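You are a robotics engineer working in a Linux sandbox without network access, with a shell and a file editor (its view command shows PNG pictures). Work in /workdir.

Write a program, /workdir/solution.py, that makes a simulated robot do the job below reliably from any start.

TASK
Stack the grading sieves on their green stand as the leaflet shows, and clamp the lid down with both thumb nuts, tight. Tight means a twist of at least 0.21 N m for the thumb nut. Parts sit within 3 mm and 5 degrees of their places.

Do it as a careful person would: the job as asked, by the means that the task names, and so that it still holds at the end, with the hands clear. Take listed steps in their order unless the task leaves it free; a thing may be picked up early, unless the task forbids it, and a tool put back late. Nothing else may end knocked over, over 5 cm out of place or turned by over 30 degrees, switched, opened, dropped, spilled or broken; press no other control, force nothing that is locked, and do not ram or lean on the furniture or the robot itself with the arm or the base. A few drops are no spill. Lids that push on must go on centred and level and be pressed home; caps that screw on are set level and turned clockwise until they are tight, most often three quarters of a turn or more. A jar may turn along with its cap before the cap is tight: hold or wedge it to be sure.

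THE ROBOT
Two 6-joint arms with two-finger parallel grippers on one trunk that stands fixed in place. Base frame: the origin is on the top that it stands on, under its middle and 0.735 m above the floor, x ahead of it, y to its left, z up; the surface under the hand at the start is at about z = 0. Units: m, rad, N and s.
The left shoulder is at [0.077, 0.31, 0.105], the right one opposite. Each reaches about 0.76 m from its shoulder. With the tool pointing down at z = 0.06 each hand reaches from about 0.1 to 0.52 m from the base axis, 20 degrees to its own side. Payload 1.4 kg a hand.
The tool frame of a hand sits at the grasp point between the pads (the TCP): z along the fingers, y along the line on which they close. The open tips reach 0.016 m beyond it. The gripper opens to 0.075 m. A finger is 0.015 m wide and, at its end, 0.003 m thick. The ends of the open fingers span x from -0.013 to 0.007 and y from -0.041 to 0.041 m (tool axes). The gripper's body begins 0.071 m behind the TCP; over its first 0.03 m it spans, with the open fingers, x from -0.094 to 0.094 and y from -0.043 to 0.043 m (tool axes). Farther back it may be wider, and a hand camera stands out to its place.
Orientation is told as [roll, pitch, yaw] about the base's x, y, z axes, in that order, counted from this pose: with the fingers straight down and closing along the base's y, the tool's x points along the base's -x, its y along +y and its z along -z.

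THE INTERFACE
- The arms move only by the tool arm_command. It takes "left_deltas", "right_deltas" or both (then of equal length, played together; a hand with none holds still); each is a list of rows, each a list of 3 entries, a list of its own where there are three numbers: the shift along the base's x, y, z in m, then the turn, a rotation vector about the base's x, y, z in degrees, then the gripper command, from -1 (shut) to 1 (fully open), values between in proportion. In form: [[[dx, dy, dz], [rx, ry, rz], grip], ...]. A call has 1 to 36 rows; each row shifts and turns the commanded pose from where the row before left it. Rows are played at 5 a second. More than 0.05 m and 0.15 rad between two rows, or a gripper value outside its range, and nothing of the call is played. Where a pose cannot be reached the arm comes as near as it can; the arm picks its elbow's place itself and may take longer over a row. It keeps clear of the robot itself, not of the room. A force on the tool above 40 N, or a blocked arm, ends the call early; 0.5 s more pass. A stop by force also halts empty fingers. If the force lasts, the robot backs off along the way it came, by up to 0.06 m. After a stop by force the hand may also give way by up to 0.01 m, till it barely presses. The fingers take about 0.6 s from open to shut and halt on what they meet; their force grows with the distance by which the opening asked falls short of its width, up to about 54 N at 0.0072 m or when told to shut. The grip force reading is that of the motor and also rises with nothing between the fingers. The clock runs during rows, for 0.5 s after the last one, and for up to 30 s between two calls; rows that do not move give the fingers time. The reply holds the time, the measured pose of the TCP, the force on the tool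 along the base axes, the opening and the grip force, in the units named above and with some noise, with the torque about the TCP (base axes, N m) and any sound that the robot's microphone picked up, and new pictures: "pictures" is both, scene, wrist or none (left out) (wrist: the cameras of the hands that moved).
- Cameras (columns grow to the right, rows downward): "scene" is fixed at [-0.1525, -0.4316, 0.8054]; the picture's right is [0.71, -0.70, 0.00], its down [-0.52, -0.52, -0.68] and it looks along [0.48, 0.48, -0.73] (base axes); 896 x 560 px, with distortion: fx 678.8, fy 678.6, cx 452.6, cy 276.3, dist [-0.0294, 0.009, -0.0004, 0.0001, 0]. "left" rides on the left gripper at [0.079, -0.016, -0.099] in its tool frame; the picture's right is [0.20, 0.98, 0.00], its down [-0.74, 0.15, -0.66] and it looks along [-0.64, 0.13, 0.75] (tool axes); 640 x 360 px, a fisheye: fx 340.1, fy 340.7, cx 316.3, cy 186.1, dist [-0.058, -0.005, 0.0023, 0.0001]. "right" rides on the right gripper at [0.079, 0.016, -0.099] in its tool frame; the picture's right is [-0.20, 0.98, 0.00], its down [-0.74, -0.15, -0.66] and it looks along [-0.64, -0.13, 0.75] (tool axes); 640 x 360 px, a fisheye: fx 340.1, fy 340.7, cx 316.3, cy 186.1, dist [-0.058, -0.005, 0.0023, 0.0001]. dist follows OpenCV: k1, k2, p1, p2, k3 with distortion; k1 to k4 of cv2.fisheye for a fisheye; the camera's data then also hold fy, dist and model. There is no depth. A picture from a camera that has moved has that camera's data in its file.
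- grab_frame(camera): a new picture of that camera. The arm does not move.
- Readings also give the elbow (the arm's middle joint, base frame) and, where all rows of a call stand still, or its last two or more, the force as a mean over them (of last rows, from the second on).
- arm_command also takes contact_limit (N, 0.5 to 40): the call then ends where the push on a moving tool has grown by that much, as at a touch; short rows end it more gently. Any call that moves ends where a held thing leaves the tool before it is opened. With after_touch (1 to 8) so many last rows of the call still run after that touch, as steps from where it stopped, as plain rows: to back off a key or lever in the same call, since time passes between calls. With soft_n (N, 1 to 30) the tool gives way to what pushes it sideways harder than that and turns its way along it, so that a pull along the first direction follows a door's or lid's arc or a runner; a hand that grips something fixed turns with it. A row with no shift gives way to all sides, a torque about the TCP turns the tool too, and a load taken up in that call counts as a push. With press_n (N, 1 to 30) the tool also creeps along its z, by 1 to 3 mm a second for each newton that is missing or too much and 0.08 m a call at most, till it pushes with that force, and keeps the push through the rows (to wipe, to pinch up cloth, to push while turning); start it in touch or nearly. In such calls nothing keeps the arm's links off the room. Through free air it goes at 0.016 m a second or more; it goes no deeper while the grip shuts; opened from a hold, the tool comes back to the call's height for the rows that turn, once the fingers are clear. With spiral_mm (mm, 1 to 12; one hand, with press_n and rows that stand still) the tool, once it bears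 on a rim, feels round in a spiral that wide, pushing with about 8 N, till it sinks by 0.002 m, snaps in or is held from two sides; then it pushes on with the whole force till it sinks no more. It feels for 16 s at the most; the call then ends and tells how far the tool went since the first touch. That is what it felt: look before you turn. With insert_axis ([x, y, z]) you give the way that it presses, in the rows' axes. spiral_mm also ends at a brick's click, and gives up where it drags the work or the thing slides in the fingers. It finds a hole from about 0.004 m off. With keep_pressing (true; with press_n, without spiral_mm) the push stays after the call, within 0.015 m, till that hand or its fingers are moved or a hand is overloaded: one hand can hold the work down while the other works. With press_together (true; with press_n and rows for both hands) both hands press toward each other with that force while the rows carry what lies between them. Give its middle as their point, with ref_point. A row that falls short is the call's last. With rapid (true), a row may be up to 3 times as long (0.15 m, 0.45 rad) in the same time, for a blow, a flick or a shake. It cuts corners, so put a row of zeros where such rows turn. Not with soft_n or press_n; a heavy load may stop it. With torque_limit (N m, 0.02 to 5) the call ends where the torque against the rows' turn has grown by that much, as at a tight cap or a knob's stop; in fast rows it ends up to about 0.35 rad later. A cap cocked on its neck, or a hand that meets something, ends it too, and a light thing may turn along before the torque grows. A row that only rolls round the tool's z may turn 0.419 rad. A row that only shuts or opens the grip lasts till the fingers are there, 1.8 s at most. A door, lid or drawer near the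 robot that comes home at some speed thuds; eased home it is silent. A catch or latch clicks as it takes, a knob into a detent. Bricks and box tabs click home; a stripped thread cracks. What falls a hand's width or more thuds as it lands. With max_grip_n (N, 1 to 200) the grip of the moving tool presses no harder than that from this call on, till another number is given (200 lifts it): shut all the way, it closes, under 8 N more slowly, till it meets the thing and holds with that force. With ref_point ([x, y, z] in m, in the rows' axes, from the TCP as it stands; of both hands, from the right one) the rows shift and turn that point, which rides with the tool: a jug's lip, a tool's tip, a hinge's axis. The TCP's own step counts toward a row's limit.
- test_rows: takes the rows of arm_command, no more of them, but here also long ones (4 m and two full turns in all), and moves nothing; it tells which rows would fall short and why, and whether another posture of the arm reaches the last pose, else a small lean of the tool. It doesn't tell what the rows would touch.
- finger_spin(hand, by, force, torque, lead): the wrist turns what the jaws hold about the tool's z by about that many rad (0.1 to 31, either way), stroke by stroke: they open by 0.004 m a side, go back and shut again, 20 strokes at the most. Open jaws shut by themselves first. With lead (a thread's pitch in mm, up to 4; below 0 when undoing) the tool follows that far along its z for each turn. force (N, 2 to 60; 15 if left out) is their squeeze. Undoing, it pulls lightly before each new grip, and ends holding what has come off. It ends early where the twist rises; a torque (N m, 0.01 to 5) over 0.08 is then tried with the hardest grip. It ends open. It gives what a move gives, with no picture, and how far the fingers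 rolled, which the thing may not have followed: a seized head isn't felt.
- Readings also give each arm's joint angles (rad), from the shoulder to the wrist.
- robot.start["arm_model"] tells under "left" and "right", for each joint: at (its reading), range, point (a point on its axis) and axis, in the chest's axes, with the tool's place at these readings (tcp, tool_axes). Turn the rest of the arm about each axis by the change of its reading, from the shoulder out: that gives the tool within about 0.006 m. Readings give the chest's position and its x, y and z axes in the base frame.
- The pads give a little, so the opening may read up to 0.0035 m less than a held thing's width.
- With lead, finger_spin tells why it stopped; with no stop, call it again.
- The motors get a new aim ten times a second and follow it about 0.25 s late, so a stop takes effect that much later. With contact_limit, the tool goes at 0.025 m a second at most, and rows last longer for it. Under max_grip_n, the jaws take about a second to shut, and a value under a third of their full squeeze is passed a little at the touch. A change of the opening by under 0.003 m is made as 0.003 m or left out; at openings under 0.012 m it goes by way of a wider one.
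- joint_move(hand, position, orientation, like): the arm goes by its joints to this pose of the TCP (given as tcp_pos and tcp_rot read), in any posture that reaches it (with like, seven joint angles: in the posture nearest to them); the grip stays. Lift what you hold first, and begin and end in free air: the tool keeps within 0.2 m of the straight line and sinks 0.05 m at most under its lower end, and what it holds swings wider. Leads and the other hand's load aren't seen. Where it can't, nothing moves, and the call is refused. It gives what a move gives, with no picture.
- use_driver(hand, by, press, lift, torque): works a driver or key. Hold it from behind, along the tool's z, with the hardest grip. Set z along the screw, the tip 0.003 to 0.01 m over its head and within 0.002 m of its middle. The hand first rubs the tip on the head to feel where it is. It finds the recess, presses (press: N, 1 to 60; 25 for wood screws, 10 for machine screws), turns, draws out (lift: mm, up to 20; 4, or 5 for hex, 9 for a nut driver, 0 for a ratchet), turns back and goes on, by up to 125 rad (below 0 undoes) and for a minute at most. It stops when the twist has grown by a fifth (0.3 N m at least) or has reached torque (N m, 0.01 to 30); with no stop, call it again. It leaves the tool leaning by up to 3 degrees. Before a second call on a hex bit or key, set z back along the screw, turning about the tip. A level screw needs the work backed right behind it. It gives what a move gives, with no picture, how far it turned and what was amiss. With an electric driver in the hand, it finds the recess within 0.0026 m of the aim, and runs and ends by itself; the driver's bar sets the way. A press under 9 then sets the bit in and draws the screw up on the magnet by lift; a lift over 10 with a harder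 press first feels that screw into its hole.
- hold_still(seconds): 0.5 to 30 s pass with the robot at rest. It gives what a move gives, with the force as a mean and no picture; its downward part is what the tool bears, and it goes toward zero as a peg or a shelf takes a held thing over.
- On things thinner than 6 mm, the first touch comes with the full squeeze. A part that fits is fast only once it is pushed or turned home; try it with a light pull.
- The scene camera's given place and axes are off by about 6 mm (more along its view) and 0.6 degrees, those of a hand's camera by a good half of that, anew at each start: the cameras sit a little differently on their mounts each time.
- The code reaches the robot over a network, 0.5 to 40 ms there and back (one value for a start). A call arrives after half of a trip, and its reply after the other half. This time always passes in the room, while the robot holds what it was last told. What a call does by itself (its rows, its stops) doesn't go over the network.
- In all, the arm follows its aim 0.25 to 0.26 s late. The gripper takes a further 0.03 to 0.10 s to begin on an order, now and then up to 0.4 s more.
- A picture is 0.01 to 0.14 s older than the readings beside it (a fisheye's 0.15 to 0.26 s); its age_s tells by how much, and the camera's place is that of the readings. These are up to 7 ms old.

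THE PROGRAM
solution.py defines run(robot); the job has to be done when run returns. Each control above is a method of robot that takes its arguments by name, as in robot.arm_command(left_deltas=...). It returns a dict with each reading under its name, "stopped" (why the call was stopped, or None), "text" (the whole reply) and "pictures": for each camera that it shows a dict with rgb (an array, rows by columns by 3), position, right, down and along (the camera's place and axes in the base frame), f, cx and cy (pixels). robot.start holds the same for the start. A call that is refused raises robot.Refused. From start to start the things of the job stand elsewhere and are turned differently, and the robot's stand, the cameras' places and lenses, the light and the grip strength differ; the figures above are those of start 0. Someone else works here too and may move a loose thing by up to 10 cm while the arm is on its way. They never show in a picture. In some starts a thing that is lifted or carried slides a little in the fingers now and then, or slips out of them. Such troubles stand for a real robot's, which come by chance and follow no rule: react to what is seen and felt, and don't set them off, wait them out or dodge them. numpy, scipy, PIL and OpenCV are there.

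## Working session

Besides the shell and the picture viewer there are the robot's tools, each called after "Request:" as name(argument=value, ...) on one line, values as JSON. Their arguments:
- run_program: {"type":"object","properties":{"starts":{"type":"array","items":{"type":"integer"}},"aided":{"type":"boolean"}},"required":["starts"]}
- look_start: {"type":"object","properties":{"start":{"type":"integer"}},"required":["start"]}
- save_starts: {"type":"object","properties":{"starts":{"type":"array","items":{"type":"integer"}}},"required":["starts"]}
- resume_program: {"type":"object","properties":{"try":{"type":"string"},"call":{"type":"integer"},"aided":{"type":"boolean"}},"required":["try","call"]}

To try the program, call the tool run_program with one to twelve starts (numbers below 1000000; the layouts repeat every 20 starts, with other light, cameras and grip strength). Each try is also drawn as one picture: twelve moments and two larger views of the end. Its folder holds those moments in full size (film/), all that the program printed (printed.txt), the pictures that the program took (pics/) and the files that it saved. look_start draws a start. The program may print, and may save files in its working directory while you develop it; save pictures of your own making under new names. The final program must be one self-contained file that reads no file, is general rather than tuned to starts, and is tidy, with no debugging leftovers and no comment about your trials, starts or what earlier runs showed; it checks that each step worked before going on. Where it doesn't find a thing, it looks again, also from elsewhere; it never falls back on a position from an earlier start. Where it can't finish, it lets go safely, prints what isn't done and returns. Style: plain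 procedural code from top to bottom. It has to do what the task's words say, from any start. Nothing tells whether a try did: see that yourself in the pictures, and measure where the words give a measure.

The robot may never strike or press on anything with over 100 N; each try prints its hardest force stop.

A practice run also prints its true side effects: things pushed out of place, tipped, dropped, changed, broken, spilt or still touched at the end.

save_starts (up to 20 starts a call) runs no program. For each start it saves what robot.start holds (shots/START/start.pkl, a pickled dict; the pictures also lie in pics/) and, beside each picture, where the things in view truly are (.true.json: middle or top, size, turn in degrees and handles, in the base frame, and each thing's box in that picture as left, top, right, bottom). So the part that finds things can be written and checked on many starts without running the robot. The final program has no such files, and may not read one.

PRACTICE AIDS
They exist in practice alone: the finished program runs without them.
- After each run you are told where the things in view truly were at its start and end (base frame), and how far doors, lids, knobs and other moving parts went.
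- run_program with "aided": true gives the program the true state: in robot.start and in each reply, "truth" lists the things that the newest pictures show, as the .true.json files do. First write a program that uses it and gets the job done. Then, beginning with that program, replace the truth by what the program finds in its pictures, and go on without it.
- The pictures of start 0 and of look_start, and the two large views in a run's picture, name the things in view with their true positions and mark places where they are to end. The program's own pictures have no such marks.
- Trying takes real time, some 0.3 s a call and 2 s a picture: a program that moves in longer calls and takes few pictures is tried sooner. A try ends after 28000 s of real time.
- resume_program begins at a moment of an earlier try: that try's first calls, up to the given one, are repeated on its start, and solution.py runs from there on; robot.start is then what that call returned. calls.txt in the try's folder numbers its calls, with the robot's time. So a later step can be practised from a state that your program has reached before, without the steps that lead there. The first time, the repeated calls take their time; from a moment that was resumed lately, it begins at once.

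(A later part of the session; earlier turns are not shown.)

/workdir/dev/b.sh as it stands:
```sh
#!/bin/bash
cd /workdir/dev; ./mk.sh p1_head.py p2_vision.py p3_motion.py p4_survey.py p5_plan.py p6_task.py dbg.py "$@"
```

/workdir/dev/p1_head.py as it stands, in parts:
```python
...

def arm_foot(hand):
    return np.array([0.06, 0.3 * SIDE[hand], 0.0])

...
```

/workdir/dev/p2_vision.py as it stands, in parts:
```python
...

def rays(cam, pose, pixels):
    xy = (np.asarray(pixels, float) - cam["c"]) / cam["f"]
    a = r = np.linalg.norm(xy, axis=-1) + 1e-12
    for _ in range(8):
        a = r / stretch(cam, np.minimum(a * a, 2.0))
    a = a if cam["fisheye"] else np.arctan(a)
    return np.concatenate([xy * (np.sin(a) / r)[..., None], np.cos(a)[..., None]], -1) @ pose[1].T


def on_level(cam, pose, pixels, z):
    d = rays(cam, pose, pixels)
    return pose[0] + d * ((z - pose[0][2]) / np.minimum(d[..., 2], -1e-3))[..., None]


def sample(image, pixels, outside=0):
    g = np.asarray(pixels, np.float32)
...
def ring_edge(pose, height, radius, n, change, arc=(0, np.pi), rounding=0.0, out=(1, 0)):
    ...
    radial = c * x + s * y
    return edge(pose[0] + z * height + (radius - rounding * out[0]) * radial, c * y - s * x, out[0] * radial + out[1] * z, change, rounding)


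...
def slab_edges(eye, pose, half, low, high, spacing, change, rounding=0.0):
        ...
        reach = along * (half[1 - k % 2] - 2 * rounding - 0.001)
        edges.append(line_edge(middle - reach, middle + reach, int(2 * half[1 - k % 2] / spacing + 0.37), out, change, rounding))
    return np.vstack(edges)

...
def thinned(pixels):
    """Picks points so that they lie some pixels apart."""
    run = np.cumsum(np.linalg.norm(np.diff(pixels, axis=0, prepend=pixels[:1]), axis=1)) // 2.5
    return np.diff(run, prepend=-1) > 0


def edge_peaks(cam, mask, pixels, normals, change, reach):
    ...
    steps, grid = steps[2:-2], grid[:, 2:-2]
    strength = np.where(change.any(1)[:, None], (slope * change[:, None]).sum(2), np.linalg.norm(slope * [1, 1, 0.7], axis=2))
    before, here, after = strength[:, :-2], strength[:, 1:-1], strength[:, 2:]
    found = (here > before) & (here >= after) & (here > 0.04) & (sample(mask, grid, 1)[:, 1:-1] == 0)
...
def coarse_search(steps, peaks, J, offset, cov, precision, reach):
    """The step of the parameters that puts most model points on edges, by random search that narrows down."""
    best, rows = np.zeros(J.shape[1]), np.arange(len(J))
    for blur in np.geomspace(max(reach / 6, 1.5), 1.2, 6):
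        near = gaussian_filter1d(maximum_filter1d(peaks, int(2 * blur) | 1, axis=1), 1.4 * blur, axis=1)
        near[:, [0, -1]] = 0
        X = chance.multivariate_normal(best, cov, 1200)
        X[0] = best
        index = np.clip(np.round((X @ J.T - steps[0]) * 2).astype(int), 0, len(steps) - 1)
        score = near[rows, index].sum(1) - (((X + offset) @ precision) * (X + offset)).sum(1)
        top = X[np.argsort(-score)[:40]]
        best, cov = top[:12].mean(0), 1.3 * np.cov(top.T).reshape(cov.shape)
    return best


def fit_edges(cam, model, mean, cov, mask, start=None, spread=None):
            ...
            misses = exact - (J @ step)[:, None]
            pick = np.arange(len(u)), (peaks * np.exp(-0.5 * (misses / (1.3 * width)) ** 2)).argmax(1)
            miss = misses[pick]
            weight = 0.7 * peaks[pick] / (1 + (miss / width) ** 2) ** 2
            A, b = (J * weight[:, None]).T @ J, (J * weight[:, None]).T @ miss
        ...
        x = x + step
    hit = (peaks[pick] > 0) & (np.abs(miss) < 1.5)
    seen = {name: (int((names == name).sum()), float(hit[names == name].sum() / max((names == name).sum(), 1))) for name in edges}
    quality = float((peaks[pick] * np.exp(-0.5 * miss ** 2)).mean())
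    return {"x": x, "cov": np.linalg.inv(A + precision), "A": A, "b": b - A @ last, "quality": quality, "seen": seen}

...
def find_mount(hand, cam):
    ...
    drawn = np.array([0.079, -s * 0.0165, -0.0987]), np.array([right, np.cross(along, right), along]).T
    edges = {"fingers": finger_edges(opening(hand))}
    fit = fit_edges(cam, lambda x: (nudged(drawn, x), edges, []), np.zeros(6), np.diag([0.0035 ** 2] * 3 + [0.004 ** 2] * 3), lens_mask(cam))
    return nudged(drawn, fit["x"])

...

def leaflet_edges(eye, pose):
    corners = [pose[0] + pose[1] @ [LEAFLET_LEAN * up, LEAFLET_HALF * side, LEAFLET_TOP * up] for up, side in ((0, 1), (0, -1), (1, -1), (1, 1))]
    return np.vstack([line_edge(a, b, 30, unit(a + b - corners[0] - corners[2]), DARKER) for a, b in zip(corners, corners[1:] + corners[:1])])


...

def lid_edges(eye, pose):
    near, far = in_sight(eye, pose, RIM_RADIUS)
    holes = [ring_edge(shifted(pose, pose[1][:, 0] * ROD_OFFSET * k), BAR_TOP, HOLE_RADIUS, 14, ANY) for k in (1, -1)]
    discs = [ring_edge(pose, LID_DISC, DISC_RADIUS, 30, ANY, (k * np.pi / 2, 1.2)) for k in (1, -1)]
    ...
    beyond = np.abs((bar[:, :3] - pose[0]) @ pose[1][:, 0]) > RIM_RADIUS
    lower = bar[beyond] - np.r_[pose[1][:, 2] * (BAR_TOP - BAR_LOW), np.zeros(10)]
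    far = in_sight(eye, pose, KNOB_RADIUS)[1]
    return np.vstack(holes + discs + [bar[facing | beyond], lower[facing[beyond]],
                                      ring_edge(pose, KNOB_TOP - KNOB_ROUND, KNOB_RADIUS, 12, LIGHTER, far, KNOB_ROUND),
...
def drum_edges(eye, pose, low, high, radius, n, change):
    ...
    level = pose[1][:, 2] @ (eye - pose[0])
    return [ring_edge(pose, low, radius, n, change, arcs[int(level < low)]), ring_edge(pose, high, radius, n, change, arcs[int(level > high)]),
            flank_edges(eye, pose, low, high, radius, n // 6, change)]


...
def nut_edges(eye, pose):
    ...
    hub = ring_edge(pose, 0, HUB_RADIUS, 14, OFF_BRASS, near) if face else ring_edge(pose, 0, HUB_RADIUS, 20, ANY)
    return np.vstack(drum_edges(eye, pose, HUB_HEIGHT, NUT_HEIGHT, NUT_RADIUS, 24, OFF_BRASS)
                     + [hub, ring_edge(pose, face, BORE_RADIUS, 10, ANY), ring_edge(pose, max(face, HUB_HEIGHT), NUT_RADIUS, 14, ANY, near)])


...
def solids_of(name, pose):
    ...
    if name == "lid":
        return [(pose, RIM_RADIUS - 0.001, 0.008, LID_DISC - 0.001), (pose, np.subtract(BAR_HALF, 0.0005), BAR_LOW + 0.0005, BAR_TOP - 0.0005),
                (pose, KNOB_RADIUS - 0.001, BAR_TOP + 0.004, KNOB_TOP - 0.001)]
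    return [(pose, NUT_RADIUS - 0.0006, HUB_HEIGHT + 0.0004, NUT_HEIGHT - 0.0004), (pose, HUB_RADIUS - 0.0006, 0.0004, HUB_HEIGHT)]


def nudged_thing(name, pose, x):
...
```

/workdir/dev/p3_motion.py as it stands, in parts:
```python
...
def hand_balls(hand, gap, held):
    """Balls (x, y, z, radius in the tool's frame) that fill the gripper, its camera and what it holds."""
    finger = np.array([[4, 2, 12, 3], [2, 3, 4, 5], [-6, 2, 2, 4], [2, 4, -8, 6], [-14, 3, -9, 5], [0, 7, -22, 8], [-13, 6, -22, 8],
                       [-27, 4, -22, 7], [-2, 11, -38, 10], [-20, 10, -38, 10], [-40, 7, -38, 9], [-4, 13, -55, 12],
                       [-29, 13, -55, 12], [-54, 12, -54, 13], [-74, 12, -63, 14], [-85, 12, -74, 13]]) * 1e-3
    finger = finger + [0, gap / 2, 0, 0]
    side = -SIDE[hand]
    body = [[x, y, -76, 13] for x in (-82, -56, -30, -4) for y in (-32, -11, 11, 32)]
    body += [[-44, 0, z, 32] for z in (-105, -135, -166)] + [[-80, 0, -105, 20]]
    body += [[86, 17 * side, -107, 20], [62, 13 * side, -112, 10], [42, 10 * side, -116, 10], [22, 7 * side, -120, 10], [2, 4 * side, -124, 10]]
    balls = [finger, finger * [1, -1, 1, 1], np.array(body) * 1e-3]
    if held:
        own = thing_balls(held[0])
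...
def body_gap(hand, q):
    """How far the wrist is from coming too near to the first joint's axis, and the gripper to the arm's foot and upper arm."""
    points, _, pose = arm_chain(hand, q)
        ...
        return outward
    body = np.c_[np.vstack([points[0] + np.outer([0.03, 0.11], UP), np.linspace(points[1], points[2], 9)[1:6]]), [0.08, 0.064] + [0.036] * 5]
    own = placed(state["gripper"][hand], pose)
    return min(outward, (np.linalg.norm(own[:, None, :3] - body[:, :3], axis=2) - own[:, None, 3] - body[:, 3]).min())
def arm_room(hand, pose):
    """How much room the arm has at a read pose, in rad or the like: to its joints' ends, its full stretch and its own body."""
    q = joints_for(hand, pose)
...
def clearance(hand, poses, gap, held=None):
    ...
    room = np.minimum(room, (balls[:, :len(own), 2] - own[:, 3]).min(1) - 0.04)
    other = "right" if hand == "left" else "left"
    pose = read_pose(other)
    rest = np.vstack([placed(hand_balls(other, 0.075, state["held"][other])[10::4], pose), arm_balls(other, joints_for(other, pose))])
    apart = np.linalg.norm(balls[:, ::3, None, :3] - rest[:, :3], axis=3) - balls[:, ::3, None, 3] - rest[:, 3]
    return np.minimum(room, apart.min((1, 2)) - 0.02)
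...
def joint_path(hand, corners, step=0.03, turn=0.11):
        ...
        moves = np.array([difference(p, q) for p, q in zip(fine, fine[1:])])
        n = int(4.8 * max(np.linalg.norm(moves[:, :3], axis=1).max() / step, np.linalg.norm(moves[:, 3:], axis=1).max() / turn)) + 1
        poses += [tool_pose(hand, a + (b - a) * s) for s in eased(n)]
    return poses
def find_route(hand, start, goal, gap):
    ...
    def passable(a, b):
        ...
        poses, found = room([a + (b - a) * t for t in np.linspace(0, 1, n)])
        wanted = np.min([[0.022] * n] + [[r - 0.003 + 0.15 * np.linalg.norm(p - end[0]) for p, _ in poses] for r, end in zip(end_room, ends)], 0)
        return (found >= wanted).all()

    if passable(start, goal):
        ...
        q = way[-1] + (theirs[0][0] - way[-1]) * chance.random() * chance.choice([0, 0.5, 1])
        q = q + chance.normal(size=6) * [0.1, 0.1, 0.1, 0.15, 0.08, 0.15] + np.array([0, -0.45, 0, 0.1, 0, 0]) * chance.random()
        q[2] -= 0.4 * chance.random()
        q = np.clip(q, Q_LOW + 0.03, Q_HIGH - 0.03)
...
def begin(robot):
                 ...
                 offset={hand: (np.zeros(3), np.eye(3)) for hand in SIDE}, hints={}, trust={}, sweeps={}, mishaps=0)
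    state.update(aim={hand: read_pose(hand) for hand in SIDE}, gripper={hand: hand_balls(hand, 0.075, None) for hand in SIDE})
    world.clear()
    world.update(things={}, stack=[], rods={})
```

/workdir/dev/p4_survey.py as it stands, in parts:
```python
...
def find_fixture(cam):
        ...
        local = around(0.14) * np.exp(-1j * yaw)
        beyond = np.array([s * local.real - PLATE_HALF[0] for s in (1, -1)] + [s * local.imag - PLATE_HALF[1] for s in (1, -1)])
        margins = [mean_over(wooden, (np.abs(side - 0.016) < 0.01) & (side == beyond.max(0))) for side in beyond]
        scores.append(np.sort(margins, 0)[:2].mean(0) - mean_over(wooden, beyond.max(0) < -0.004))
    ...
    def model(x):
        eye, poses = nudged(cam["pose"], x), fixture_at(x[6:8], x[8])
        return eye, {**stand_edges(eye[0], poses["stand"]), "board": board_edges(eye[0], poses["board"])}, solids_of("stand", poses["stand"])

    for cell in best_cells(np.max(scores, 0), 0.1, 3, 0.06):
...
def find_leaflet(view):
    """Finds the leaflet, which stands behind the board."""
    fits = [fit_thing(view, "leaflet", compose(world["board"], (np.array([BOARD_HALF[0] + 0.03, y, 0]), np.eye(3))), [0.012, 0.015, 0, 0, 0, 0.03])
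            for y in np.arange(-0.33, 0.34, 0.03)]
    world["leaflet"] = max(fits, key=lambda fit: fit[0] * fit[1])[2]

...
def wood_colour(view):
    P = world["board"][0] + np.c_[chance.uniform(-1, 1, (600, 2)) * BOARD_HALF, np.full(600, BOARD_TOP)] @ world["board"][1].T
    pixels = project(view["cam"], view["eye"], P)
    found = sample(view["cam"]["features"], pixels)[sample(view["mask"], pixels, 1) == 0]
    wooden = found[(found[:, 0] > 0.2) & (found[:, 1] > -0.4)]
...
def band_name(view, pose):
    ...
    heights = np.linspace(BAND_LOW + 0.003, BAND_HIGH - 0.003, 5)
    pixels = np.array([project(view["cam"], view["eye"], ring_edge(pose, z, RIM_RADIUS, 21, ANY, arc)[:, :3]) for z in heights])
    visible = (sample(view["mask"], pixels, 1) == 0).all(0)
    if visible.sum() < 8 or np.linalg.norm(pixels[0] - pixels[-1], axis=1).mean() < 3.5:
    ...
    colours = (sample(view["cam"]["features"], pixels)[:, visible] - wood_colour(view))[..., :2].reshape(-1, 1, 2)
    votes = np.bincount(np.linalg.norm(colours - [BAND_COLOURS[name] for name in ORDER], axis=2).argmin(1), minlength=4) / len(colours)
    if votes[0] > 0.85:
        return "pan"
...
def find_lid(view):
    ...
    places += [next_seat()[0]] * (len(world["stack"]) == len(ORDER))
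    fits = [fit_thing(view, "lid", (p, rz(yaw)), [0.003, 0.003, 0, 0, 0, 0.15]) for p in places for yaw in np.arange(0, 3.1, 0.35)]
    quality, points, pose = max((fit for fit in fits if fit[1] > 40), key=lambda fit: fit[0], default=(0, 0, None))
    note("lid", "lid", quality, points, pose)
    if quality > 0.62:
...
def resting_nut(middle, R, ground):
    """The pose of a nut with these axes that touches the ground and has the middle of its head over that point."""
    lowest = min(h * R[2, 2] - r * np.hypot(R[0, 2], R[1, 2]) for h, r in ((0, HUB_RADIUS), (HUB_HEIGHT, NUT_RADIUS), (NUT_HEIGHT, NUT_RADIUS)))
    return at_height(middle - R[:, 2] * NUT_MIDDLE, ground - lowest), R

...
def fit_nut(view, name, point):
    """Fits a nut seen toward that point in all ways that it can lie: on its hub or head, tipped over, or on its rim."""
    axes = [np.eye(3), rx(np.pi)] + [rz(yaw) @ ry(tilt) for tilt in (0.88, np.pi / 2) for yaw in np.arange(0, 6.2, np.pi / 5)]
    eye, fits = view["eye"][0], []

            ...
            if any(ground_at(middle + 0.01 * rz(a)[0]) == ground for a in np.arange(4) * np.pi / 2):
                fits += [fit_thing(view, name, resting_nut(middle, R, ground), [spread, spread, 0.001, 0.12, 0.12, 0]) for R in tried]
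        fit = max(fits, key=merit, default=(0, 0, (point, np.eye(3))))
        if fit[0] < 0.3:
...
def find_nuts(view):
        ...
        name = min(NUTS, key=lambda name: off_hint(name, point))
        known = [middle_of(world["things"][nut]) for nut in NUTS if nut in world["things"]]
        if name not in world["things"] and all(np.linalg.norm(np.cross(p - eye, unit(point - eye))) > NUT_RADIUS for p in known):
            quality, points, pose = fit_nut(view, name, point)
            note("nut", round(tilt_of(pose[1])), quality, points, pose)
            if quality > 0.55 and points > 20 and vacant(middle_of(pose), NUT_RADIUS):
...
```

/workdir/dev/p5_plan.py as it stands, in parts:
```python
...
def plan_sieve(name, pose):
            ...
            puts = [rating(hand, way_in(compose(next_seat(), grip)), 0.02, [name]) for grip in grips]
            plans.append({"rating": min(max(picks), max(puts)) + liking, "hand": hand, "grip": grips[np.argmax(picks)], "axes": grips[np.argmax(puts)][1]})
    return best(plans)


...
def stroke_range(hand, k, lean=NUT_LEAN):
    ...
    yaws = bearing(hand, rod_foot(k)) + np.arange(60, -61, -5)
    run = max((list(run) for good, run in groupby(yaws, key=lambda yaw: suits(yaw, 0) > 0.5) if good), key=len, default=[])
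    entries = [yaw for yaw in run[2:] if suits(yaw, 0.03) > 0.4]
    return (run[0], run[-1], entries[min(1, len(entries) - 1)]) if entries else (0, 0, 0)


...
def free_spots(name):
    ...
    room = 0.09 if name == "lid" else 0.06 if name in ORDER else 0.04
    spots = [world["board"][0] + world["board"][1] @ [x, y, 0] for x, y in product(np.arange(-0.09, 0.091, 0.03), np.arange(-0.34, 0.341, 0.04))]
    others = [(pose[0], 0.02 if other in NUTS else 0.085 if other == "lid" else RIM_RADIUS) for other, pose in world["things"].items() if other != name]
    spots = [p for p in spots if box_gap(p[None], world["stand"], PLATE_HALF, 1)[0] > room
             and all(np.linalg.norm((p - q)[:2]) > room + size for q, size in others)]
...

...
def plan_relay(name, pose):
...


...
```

```bash
cd /workdir/dev && mkdir -p keep && cp p[1-6]_*.py keep/ && cat > tidy1.py <<'E'
from sub import sub
V, M, S, P, T = 'p2_vision.py', 'p3_motion.py', 'p4_survey.py', 'p5_plan.py', 'p6_task.py'
sub(V, '''def on_level(cam, pose, pixels, z):
    d = rays(cam, pose, pixels)
    return pose[0] + d * ((z - pose[0][2]) / np.minimum(d[..., 2], -1e-3))[..., None]


''', '')
sub(V, '''def rays(cam, pose, pixels):
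    xy = (np.asarray(pixels, float) - cam["c"]) / cam["f"]
    a = r = np.linalg.norm(xy, axis=-1) + 1e-12
    for _ in range(8):
        a = r / stretch(cam, np.minimum(a * a, 2.0))
    a = a if cam["fisheye"] else np.arctan(a)
    return np.concatenate([xy * (np.sin(a) / r)[..., None], np.cos(a)[..., None]], -1) @ pose[1].T


''', '')
sub(V, '''    return edge(pose[0] + z * height + (radius - rounding * out[0]) * radial, c * y - s * x, out[0] * radial + out[1] * z, change, rounding)
''', '''    P = pose[0] + z * height + (radius - rounding * out[0]) * radial
    return edge(P, c * y - s * x, out[0] * radial + out[1] * z, change, rounding)
''')
sub(V, '''        edges.append(line_edge(middle - reach, middle + reach, int(2 * half[1 - k % 2] / spacing + 0.37), out, change, rounding))
''', '''        count = int(2 * half[1 - k % 2] / spacing + 0.37)
        edges.append(line_edge(middle - reach, middle + reach, count, out, change, rounding))
''')
sub(V, '''    strength = np.where(change.any(1)[:, None], (slope * change[:, None]).sum(2), np.linalg.norm(slope * [1, 1, 0.7], axis=2))
''', '''    any_change = np.linalg.norm(slope * [1, 1, 0.7], axis=2)
    strength = np.where(change.any(1)[:, None], (slope * change[:, None]).sum(2), any_change)
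''')
sub(V, '''    run = np.cumsum(np.linalg.norm(np.diff(pixels, axis=0, prepend=pixels[:1]), axis=1)) // 2.5
    return np.diff(run, prepend=-1) > 0
''', '''    way = np.cumsum(np.linalg.norm(np.diff(pixels, axis=0, prepend=pixels[:1]), axis=1)) // 2.5
    return np.diff(way, prepend=-1) > 0
''')
sub(V, '    best, rows = np.zeros(J.shape[1]), np.arange(len(J))\n', '    step, rows = np.zeros(J.shape[1]), np.arange(len(J))\n')
sub(V, '''multivariate_normal(best, cov, 1200)
        X[0] = best
''', '''multivariate_normal(step, cov, 1200)
        X[0] = step
''')
sub(V, '''        best, cov = top[:12].mean(0), 1.3 * np.cov(top.T).reshape(cov.shape)
    return best
''', '''        step, cov = top[:12].mean(0), 1.3 * np.cov(top.T).reshape(cov.shape)
    return step
''')
sub(V, '            pick = np.arange(len(u)), (peaks', '            nearest = np.arange(len(u)), (peaks')
sub(V, 'miss = misses[pick]', 'miss = misses[nearest]')
sub(V, '0.7 * peaks[pick] /', '0.7 * peaks[nearest] /')
sub(V, '''    hit = (peaks[pick] > 0) & (np.abs(miss) < 1.5)
    seen = {name: (int((names == name).sum()), float(hit[names == name].sum() / max((names == name).sum(), 1))) for name in edges}
    quality = float((peaks[pick] * np.exp(-0.5 * miss ** 2)).mean())
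''', '''    hit = (peaks[nearest] > 0) & (np.abs(miss) < 1.5)
    counts = {name: int((names == name).sum()) for name in edges}
    seen = {name: (count, float(hit[names == name].sum() / max(count, 1))) for name, count in counts.items()}
    quality = float((peaks[nearest] * np.exp(-0.5 * miss ** 2)).mean())
''')
sub(V, '''    edges = {"fingers": finger_edges(opening(hand))}
    fit = fit_edges(cam, lambda x: (nudged(drawn, x), edges, []), np.zeros(6), np.diag([0.0035 ** 2] * 3 + [0.004 ** 2] * 3), lens_mask(cam))
''', '''    edges, cov = {"fingers": finger_edges(opening(hand))}, np.diag([0.0035 ** 2] * 3 + [0.004 ** 2] * 3)
    fit = fit_edges(cam, lambda x: (nudged(drawn, x), edges, []), np.zeros(6), cov, lens_mask(cam))
''')
sub(V, '''def leaflet_edges(eye, pose):
    corners = [pose[0] + pose[1] @ [LEAFLET_LEAN * up, LEAFLET_HALF * side, LEAFLET_TOP * up] for up, side in ((0, 1), (0, -1), (1, -1), (1, 1))]
    return np.vstack([line_edge(a, b, 30, unit(a + b - corners[0] - corners[2]), DARKER) for a, b in zip(corners, corners[1:] + corners[:1])])
''', '''def leaflet_edges(_, pose):
    corners = [pose[0] + pose[1] @ [LEAFLET_LEAN * up, LEAFLET_HALF * side, LEAFLET_TOP * up]
               for up, side in ((0, 1), (0, -1), (1, -1), (1, 1))]
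    return np.vstack([line_edge(a, b, 30, unit(a + b - corners[0] - corners[2]), DARKER)
                      for a, b in zip(corners, corners[1:] + corners[:1])])
''')
sub(V, '''def lid_edges(eye, pose):
    near, far = in_sight(eye, pose, RIM_RADIUS)
''', '''def lid_edges(eye, pose):
''')
sub(V, '    lower = bar[beyond] - np.r_', '    under = bar[beyond] - np.r_')
sub(V, 'lower[facing[beyond]]', 'under[facing[beyond]]')
sub(V, '''    return [ring_edge(pose, low, radius, n, change, arcs[int(level < low)]), ring_edge(pose, high, radius, n, change, arcs[int(level > high)]),
''', '''    return [ring_edge(pose, low, radius, n, change, arcs[int(level < low)]),
            ring_edge(pose, high, radius, n, change, arcs[int(level > high)]),
''')
sub(V, '''    return np.vstack(drum_edges(eye, pose, HUB_HEIGHT, NUT_HEIGHT, NUT_RADIUS, 24, OFF_BRASS)
                     + [hub, ring_edge(pose, face, BORE_RADIUS, 10, ANY), ring_edge(pose, max(face, HUB_HEIGHT), NUT_RADIUS, 14, ANY, near)])
''', '''    bore = ring_edge(pose, face, BORE_RADIUS, 10, ANY)
    brim = ring_edge(pose, max(face, HUB_HEIGHT), NUT_RADIUS, 14, ANY, near)
    return np.vstack(drum_edges(eye, pose, HUB_HEIGHT, NUT_HEIGHT, NUT_RADIUS, 24, OFF_BRASS) + [hub, bore, brim])
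''')
sub(V, '''        return [(pose, RIM_RADIUS - 0.001, 0.008, LID_DISC - 0.001), (pose, np.subtract(BAR_HALF, 0.0005), BAR_LOW + 0.0005, BAR_TOP - 0.0005),
''', '''        return [(pose, RIM_RADIUS - 0.001, 0.008, LID_DISC - 0.001),
                (pose, np.subtract(BAR_HALF, 0.0005), BAR_LOW + 0.0005, BAR_TOP - 0.0005),
''')
sub(V, '''    return [(pose, NUT_RADIUS - 0.0006, HUB_HEIGHT + 0.0004, NUT_HEIGHT - 0.0004), (pose, HUB_RADIUS - 0.0006, 0.0004, HUB_HEIGHT)]
''', '''    return [(pose, NUT_RADIUS - 0.0006, HUB_HEIGHT + 0.0004, NUT_HEIGHT - 0.0004),
            (pose, HUB_RADIUS - 0.0006, 0.0004, HUB_HEIGHT)]
''')
sub(M, '''    finger = np.array([[4, 2, 12, 3], [2, 3, 4, 5], [-6, 2, 2, 4], [2, 4, -8, 6], [-14, 3, -9, 5], [0, 7, -22, 8], [-13, 6, -22, 8],
                       [-27, 4, -22, 7], [-2, 11, -38, 10], [-20, 10, -38, 10], [-40, 7, -38, 9], [-4, 13, -55, 12],
                       [-29, 13, -55, 12], [-54, 12, -54, 13], [-74, 12, -63, 14], [-85, 12, -74, 13]]) * 1e-3
''', '''    finger = np.array([[4, 2, 12, 3], [2, 3, 4, 5], [-6, 2, 2, 4], [2, 4, -8, 6], [-14, 3, -9, 5], [0, 7, -22, 8],
                       [-13, 6, -22, 8], [-27, 4, -22, 7], [-2, 11, -38, 10], [-20, 10, -38, 10], [-40, 7, -38, 9],
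                       [-4, 13, -55, 12], [-29, 13, -55, 12], [-54, 12, -54, 13], [-74, 12, -63, 14],
                       [-85, 12, -74, 13]]) * 1e-3
''')
sub(M, '''    body += [[86, 17 * side, -107, 20], [62, 13 * side, -112, 10], [42, 10 * side, -116, 10], [22, 7 * side, -120, 10], [2, 4 * side, -124, 10]]
''', '''    body += [[86, 17 * side, -107, 20], [62, 13 * side, -112, 10], [42, 10 * side, -116, 10],
             [22, 7 * side, -120, 10], [2, 4 * side, -124, 10]]
''')
sub(M, '''"""How far the wrist is from coming too near to the first joint's axis, and the gripper to the arm's foot and upper arm."""''',
       '''"""The room between the wrist and the first joint's axis, and between the gripper and its own arm."""''')
sub(M, '''    body = np.c_[np.vstack([points[0] + np.outer([0.03, 0.11], UP), np.linspace(points[1], points[2], 9)[1:6]]), [0.08, 0.064] + [0.036] * 5]
''', '''    foot, upper = points[0] + np.outer([0.03, 0.11], UP), np.linspace(points[1], points[2], 9)[1:6]
    body = np.c_[np.vstack([foot, upper]), [0.08, 0.064] + [0.036] * 5]
''')
sub(M, '''"""How much room the arm has at a read pose, in rad or the like: to its joints' ends, its full stretch and its own body."""''',
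       '''"""The arm's room at a read pose, in rad or the like: to its joints' ends, its full stretch and its own body."""''')
sub(M, '''    other = "right" if hand == "left" else "left"
    pose = read_pose(other)
    rest = np.vstack([placed(hand_balls(other, 0.075, state["held"][other])[10::4], pose), arm_balls(other, joints_for(other, pose))])
''', '''    other = other_hand(hand)
    rest = np.vstack([placed(hand_balls(other, 0.075, state["held"][other])[10::4], read_pose(other)),
                      arm_balls(other, joints_for(other, read_pose(other)))])
''')
sub(T, '''def other_hand(hand):
    return "right" if hand == "left" else "left"


''', '')
sub('p1_head.py', '''def arm_foot(hand):
''', '''def other_hand(hand):
    return "right" if hand == "left" else "left"


def arm_foot(hand):
''')
sub(M, '''        n = int(4.8 * max(np.linalg.norm(moves[:, :3], axis=1).max() / step, np.linalg.norm(moves[:, 3:], axis=1).max() / turn)) + 1
''', '''        shift, angle = np.linalg.norm(moves.reshape(-1, 2, 3), axis=2).max(0)
        n = int(4.8 * max(shift / step, angle / turn)) + 1
''')
sub(M, '''        wanted = np.min([[0.022] * n] + [[r - 0.003 + 0.15 * np.linalg.norm(p - end[0]) for p, _ in poses] for r, end in zip(end_room, ends)], 0)
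        return (found >= wanted).all()
''', '''        near_ends = [[r - 0.003 + 0.15 * np.linalg.norm(p - end[0]) for p, _ in poses] for r, end in zip(end_room, ends)]
        return (found >= np.minimum(np.min(near_ends, 0), 0.022)).all()
''')
sub(M, '''        q = q + chance.normal(size=6) * [0.1, 0.1, 0.1, 0.15, 0.08, 0.15] + np.array([0, -0.45, 0, 0.1, 0, 0]) * chance.random()
''', '''        q += chance.normal(size=6) * [0.1, 0.1, 0.1, 0.15, 0.08, 0.15]
        q += np.array([0, -0.45, 0, 0.1, 0, 0]) * chance.random()
''')
sub(M, '''    state.update(aim={hand: read_pose(hand) for hand in SIDE}, gripper={hand: hand_balls(hand, 0.075, None) for hand in SIDE})
''', '''    state["aim"] = {hand: read_pose(hand) for hand in SIDE}
    state["gripper"] = {hand: hand_balls(hand, 0.075, None) for hand in SIDE}
''')
sub(S, '''        beyond = np.array([s * local.real - PLATE_HALF[0] for s in (1, -1)] + [s * local.imag - PLATE_HALF[1] for s in (1, -1)])
''', '''        beyond = np.array([s * part - half for part, half in zip((local.real, local.imag), PLATE_HALF) for s in (1, -1)])
''')
sub(S, '''        return eye, {**stand_edges(eye[0], poses["stand"]), "board": board_edges(eye[0], poses["board"])}, solids_of("stand", poses["stand"])
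''', '''        edges = {**stand_edges(eye[0], poses["stand"]), "board": board_edges(eye[0], poses["board"])}
        return eye, edges, solids_of("stand", poses["stand"])
''')
sub(S, '''    fits = [fit_thing(view, "leaflet", compose(world["board"], (np.array([BOARD_HALF[0] + 0.03, y, 0]), np.eye(3))), [0.012, 0.015, 0, 0, 0, 0.03])
            for y in np.arange(-0.33, 0.34, 0.03)]
''', '''    poses = [shifted(world["board"], world["board"][1] @ [BOARD_HALF[0] + 0.03, y, 0]) for y in np.arange(-0.33, 0.34, 0.03)]
    fits = [fit_thing(view, "leaflet", pose, [0.012, 0.015, 0, 0, 0, 0.03]) for pose in poses]
''')
sub(S, '''    P = world["board"][0] + np.c_[chance.uniform(-1, 1, (600, 2)) * BOARD_HALF, np.full(600, BOARD_TOP)] @ world["board"][1].T
    pixels = project(view["cam"], view["eye"], P)
''', '''    on_board = np.c_[chance.uniform(-1, 1, (600, 2)) * BOARD_HALF, np.full(600, BOARD_TOP)]
    pixels = project(view["cam"], view["eye"], world["board"][0] + on_board @ world["board"][1].T)
''')
sub(S, '''    pixels = np.array([project(view["cam"], view["eye"], ring_edge(pose, z, RIM_RADIUS, 21, ANY, arc)[:, :3]) for z in heights])
''', '''    pixels = project(view["cam"], view["eye"], [ring_edge(pose, z, RIM_RADIUS, 21, ANY, arc)[:, :3] for z in heights])
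''')
sub(S, '''    votes = np.bincount(np.linalg.norm(colours - [BAND_COLOURS[name] for name in ORDER], axis=2).argmin(1), minlength=4) / len(colours)
''', '''    nearest = np.linalg.norm(colours - [BAND_COLOURS[name] for name in ORDER], axis=2).argmin(1)
    votes = np.bincount(nearest, minlength=len(ORDER)) / len(colours)
''')
sub(S, '''    fits = [fit_thing(view, "lid", (p, rz(yaw)), [0.003, 0.003, 0, 0, 0, 0.15]) for p in places for yaw in np.arange(0, 3.1, 0.35)]
''', '''    fits = [fit_thing(view, "lid", (p, rz(yaw)), [0.003, 0.003, 0, 0, 0, 0.15])
            for p in places for yaw in np.arange(0, 3.1, 0.35)]
''')
sub(S, '''    lowest = min(h * R[2, 2] - r * np.hypot(R[0, 2], R[1, 2]) for h, r in ((0, HUB_RADIUS), (HUB_HEIGHT, NUT_RADIUS), (NUT_HEIGHT, NUT_RADIUS)))
''', '''    rims = (0, HUB_RADIUS), (HUB_HEIGHT, NUT_RADIUS), (NUT_HEIGHT, NUT_RADIUS)
    lowest = min(height * R[2, 2] - radius * np.hypot(R[0, 2], R[1, 2]) for height, radius in rims)
''')
sub(S, '''    axes = [np.eye(3), rx(np.pi)] + [rz(yaw) @ ry(tilt) for tilt in (0.88, np.pi / 2) for yaw in np.arange(0, 6.2, np.pi / 5)]
''', '''    axes = [np.eye(3), rx(np.pi)] + [rz(k * np.pi / 5) @ ry(tilt) for tilt in (0.88, np.pi / 2) for k in range(10)]
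''')
sub(S, '''                fits += [fit_thing(view, name, resting_nut(middle, R, ground), [spread, spread, 0.001, 0.12, 0.12, 0]) for R in tried]
''', '''                poses = [resting_nut(middle, R, ground) for R in tried]
                fits += [fit_thing(view, name, pose, [spread, spread, 0.001, 0.12, 0.12, 0]) for pose in poses]
''')
sub(S, '''        known = [middle_of(world["things"][nut]) for nut in NUTS if nut in world["things"]]
        if name not in world["things"] and all(np.linalg.norm(np.cross(p - eye, unit(point - eye))) > NUT_RADIUS for p in known):
''', '''        known = [middle_of(world["things"][nut]) for nut in NUTS if nut in world["things"]]
        in_line = any(np.linalg.norm(np.cross(p - eye, unit(point - eye))) < NUT_RADIUS for p in known)
        if name not in world["things"] and not in_line:
''')
sub(P, '''            plans.append({"rating": min(max(picks), max(puts)) + liking, "hand": hand, "grip": grips[np.argmax(picks)], "axes": grips[np.argmax(puts)][1]})
''', '''            plans.append({"rating": min(max(picks), max(puts)) + liking, "hand": hand,
                          "grip": grips[np.argmax(picks)], "axes": grips[np.argmax(puts)][1]})
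''')
sub(P, '''    run = max((list(run) for good, run in groupby(yaws, key=lambda yaw: suits(yaw, 0) > 0.5) if good), key=len, default=[])
    entries = [yaw for yaw in run[2:] if suits(yaw, 0.03) > 0.4]
    return (run[0], run[-1], entries[min(1, len(entries) - 1)]) if entries else (0, 0, 0)
''', '''    span = max((list(row) for good, row in groupby(yaws, key=lambda yaw: suits(yaw, 0) > 0.5) if good), key=len, default=[])
    entries = [yaw for yaw in span[2:] if suits(yaw, 0.03) > 0.4]
    return (span[0], span[-1], entries[min(1, len(entries) - 1)]) if entries else (0, 0, 0)
''')
sub(P, '''    spots = [world["board"][0] + world["board"][1] @ [x, y, 0] for x, y in product(np.arange(-0.09, 0.091, 0.03), np.arange(-0.34, 0.341, 0.04))]
    others = [(pose[0], 0.02 if other in NUTS else 0.085 if other == "lid" else RIM_RADIUS) for other, pose in world["things"].items() if other != name]
''', '''    spots = [world["board"][0] + world["board"][1] @ [x, y, 0]
             for x, y in product(np.arange(-0.09, 0.091, 0.03), np.arange(-0.34, 0.341, 0.04))]
    others = [(pose[0], 0.02 if other in NUTS else 0.085 if other == "lid" else RIM_RADIUS)
              for other, pose in world["things"].items() if other != name]
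''')
sub(P, '''    picks, spots = [], free_spots(name)[:8]
    for hand, lean, side in product(SIDE, range(-30, 181, 15) if name in NUTS else (-10, 10, 30), (1, -1) if name in ORDER else (1,)):
        grips = [grip_on(name, yaw, lean, side) for yaw in range(-180, 180, 15)]
        picks.append(best({"rating": pick_rating(hand, name, pose, grip), "hand": hand, "grip": grip} for grip in grips))
    plans = []
    for pick in picks:
        put = plan_put_down(pick["hand"], name, pick["grip"], spots) if pick["rating"] > FEASIBLE else {"rating": -1}
        if put["rating"] > 0:
            plans.append({**pick, "rating": put["rating"] + 0.1 * pick["rating"], "pose": put["pose"]})
    return best(plans)
''', '''    plans, spots = [], free_spots(name)[:8]
    leans, sides = range(-30, 181, 15) if name in NUTS else (-10, 10, 30), (1, -1) if name in ORDER else (1,)
    for hand, lean, side in product(SIDE, leans, sides):
        grips = [grip_on(name, yaw, lean, side) for yaw in range(-180, 180, 15)]
        take = best({"rating": pick_rating(hand, name, pose, grip), "hand": hand, "grip": grip} for grip in grips)
        put = plan_put_down(hand, name, take["grip"], spots) if take["rating"] > FEASIBLE else {"rating": -1}
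        if put["rating"] > 0:
            plans.append({**take, "rating": put["rating"] + 0.1 * take["rating"], "pose": put["pose"]})
    return best(plans)
''')
sub(P, '''    plans = []
    solids = [solid''', '''    plans, patch = [], point + np.array([[0, 0.02, 0], [0, -0.02, 0], [0.02, 0, 0], [-0.02, 0, 0]])
    solids = [solid''')
sub(P, '''        if room > 0.08 and not hidden(eye, point + np.array([[0, 0.02, 0], [0, -0.02, 0], [0.02, 0, 0], [-0.02, 0, 0]]), solids).any():
            leeway = gaps(np.vstack([placed(hand_balls(hand, 0.075, None), pose), arm_balls(hand, joints_for(hand, pose))])).min()
            score = min(room / 0.2, leeway / 0.035, 1) - abs(yaw) / 500 - abs(lean - 20) / 200 + 0.03 * min(state["mishaps"], 4) * chance.normal()
''', '''        if room > 0.08 and not hidden(eye, patch, solids).any():
            leeway = gaps(np.vstack([placed(state["gripper"][hand], pose), arm_balls(hand, joints_for(hand, pose))])).min()
            variety = 0.03 * min(state["mishaps"], 4) * chance.normal()
            score = min(room / 0.2, leeway / 0.035, 1) - abs(yaw) / 500 - abs(lean - 20) / 200 + variety
''')
sub(T, '''    for swing in (0.0, 0.6, -0.6, None):
        if find_fixture(camera(picture)):
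            break
        if swing is None:
            raise Mishap("the stand is not to be seen")
        for hand in SIDE:
            play(hand, joint_path(hand, [joints_for(hand, state["aim"][hand]), parking_joints(hand) + [swing * SIDE[hand], 0, 0, 0, 0, 0]]))
''', '''    for turn in (0.0, 0.6, -0.6, None):
        if find_fixture(camera(picture)):
            break
        if turn is None:
            raise Mishap("the stand is not to be seen")
        for hand in SIDE:
            aside = parking_joints(hand) + [turn * SIDE[hand], 0, 0, 0, 0, 0]
            play(hand, joint_path(hand, [joints_for(hand, state["aim"][hand]), aside]))
''')
sub(T, '''    if agreement(view, [name])[1] < 0.55 or np.linalg.norm((pose[0] - old[0])[:2]) > 0.003 or pose[0][2] > THREAD_START + 0.002:
''', '''    on_thread = np.linalg.norm((pose[0] - old[0])[:2]) < 0.003 and pose[0][2] < THREAD_START + 0.002
    if agreement(view, [name])[1] < 0.55 or not on_thread:
''')
sub(T, '''    work = {"lead": np.zeros(3), **state["sweeps"].get((hand, k), {}), "hand": hand, "nut": name, "first": first, "last": last}
''', '''    work = {"hand": hand, "nut": name, "first": first, "last": last, "lead": np.zeros(3)}
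    work.update(state["sweeps"].get((hand, k), {}))
''')
E
python3 tidy1.py && python3 final.py && awk 'length>124{print FNR": "$0}' ../solution.py; python3 t15.py 0 1 2 3 2>&1 | cut -c1-200; cat t17.py
```

```text
unused top: ['run'] twice: []
1828 lines, longest 125 over 130: 0
327:     corners = np.array([[8.2, 1.7, 11], [8.2, 6.1, -13.8], [8.3, 21.1, -50], [-10.8, -1.0, 3.3], [-63.9, 2.4, -54.8]]) * 1e-3
445:             return {"x": x, "cov": cov, "A": 0 * cov, "b": 0 * x, "quality": 0.0, "seen": {name: (0, 0.0) for name in edges}}
1028:     poses = [shifted(world["board"], world["board"][1] @ [BOARD_HALF[0] + 0.03, y, 0]) for y in np.arange(-0.33, 0.34, 0.03)]
1426:     level = old[0][2] < 0.012 and tilt_of(old[1]) < 5 and abs(box_gap(old[0][None], world["board"], BOARD_HALF, 1)[0]) > 0.02
0 [ 2. -3.] 0.3 leaf [  4. -10.] 2.8 2.7s  6:0.79/39(3) 7:0.92/41(3) MISSING ['medium', 'lid']
1 [-9.  9.] 0.8 leaf [ 5. -4.] 3.0 2.9s  6:0.91/41(4) 50:0.74/35(10) MISSING ['fine']
2 [-14.  -4.] 0.1 leaf [  4. -14.] 2.7 2.0s  50:0.59/32!![ 0.19 -0.3 ] 5:0.86/31(2) MISSING ['medium', 'lid']
3 [5. 0.] -0.1 leaf [ 0. 71.] 3.7 3.0s  1:0.86/40(1) 6:0.89/38(1) MISSING []
exec(open('/workdir/dev/t9.py').read().split("def wall_grip")[0])
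def setup(s):
    r=load(s); state['mount']={h:find_mount(h,camera(r.start['pictures'][h]))[0] for h in SIDE}
    for i in (0,1):
        if f'nut{i}' in world['things']: world['things'][NUTS[i]]=world['things'].pop(f'nut{i}')
    if abs(world['leaflet'][0][1]-.05)<1e-9: world['leaflet']=(world['board'][0]+[.175,-.08,0],np.eye(3))
if __name__=='__main__':
  for s in map(int,sys.argv[1:]):
    setup(s); out=f'{s:2d}'; t=time.time()
    for name in ORDER+('lid',):
        if name in world['things']:
            p=plan_for(name,world['things'][name]); out+=f" {name[:3]} {p.get('hand','-')[0]}{p['rating']:.2f}"
        world['things'][name]=next_seat(); world['stack'].append(name)
    for name in NUTS:
        if name in world['things']:
            p=plan_for(name,world['things'][name]); out+=f" nut {p.get('hand','-')[0]}{p['rating']:.2f}"
            v=plan_view(world['things'][name][0]+.012*UP,.19); out+=f" view {v['rating']:.2f}"
    print(out,[(h[0],k,int(np.subtract(*stroke_range(h,k)[:2])),int(np.subtract(*stroke_range(h,k)[:0:-1]))) for h in SIDE for k in (1,-1)],'%.1fs'%(time.time()-t))
```

```bash
cd /workdir && sed -i 's/h\]))\[0\] for h in SIDE/h])) for h in SIDE/' dev/t17.py && (cd dev && python3 t17.py 0 7 2>&1 | cut -c1-250); grep -c "note(" solution.py; grep -n "print(\|open(\|import " solution.py; grep -h "has slipped" runs/02[2-5]_*/trace.txt | sort | uniq -c; cp solution.py dev/keep/final_v1.py
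```

```text
 0 pan l1.03 fin l1.11 med r0.98 coa l1.15 lid l0.95 nut l0.95 view 0.78 nut l0.95 view 0.70 [('l', 1, 120, 105), ('l', -1, 105, 85), ('r', 1, 0, 0), ('r', -1, 90, 65)] 2.4s
 7 pan l1.03 fin l1.11 med r0.98 coa l1.15 lid l0.95 nut l0.80 view 0.78 nut l-0.02 view 0.71 [('l', 1, 120, 105), ('l', -1, 105, 85), ('r', 1, 0, 0), ('r', -1, 90, 65)] 2.7s
0
7:from itertools import groupby, product
9:import cv2
10:import numpy as np
11:from scipy.linalg import block_diag
12:from scipy.ndimage import gaussian_filter1d, maximum_filter, maximum_filter1d
13:from scipy.spatial.transform import Rotation
1797:            print(f"Trying again: {mishap}.")
1806:            print(f"Could not clear the hands: {further}.")
1808:    print(f"Stopped because {mishap}. Not done: {', '.join(left + ['clamp the lid with both nuts'])}.")
1816:        print(f"Nothing is done because {mishap}.")
1826:        print("The grader is stacked and both nuts are tight.")
      1 Trying again: the lid has slipped.
      1 Trying again: the second nut has slipped.
```

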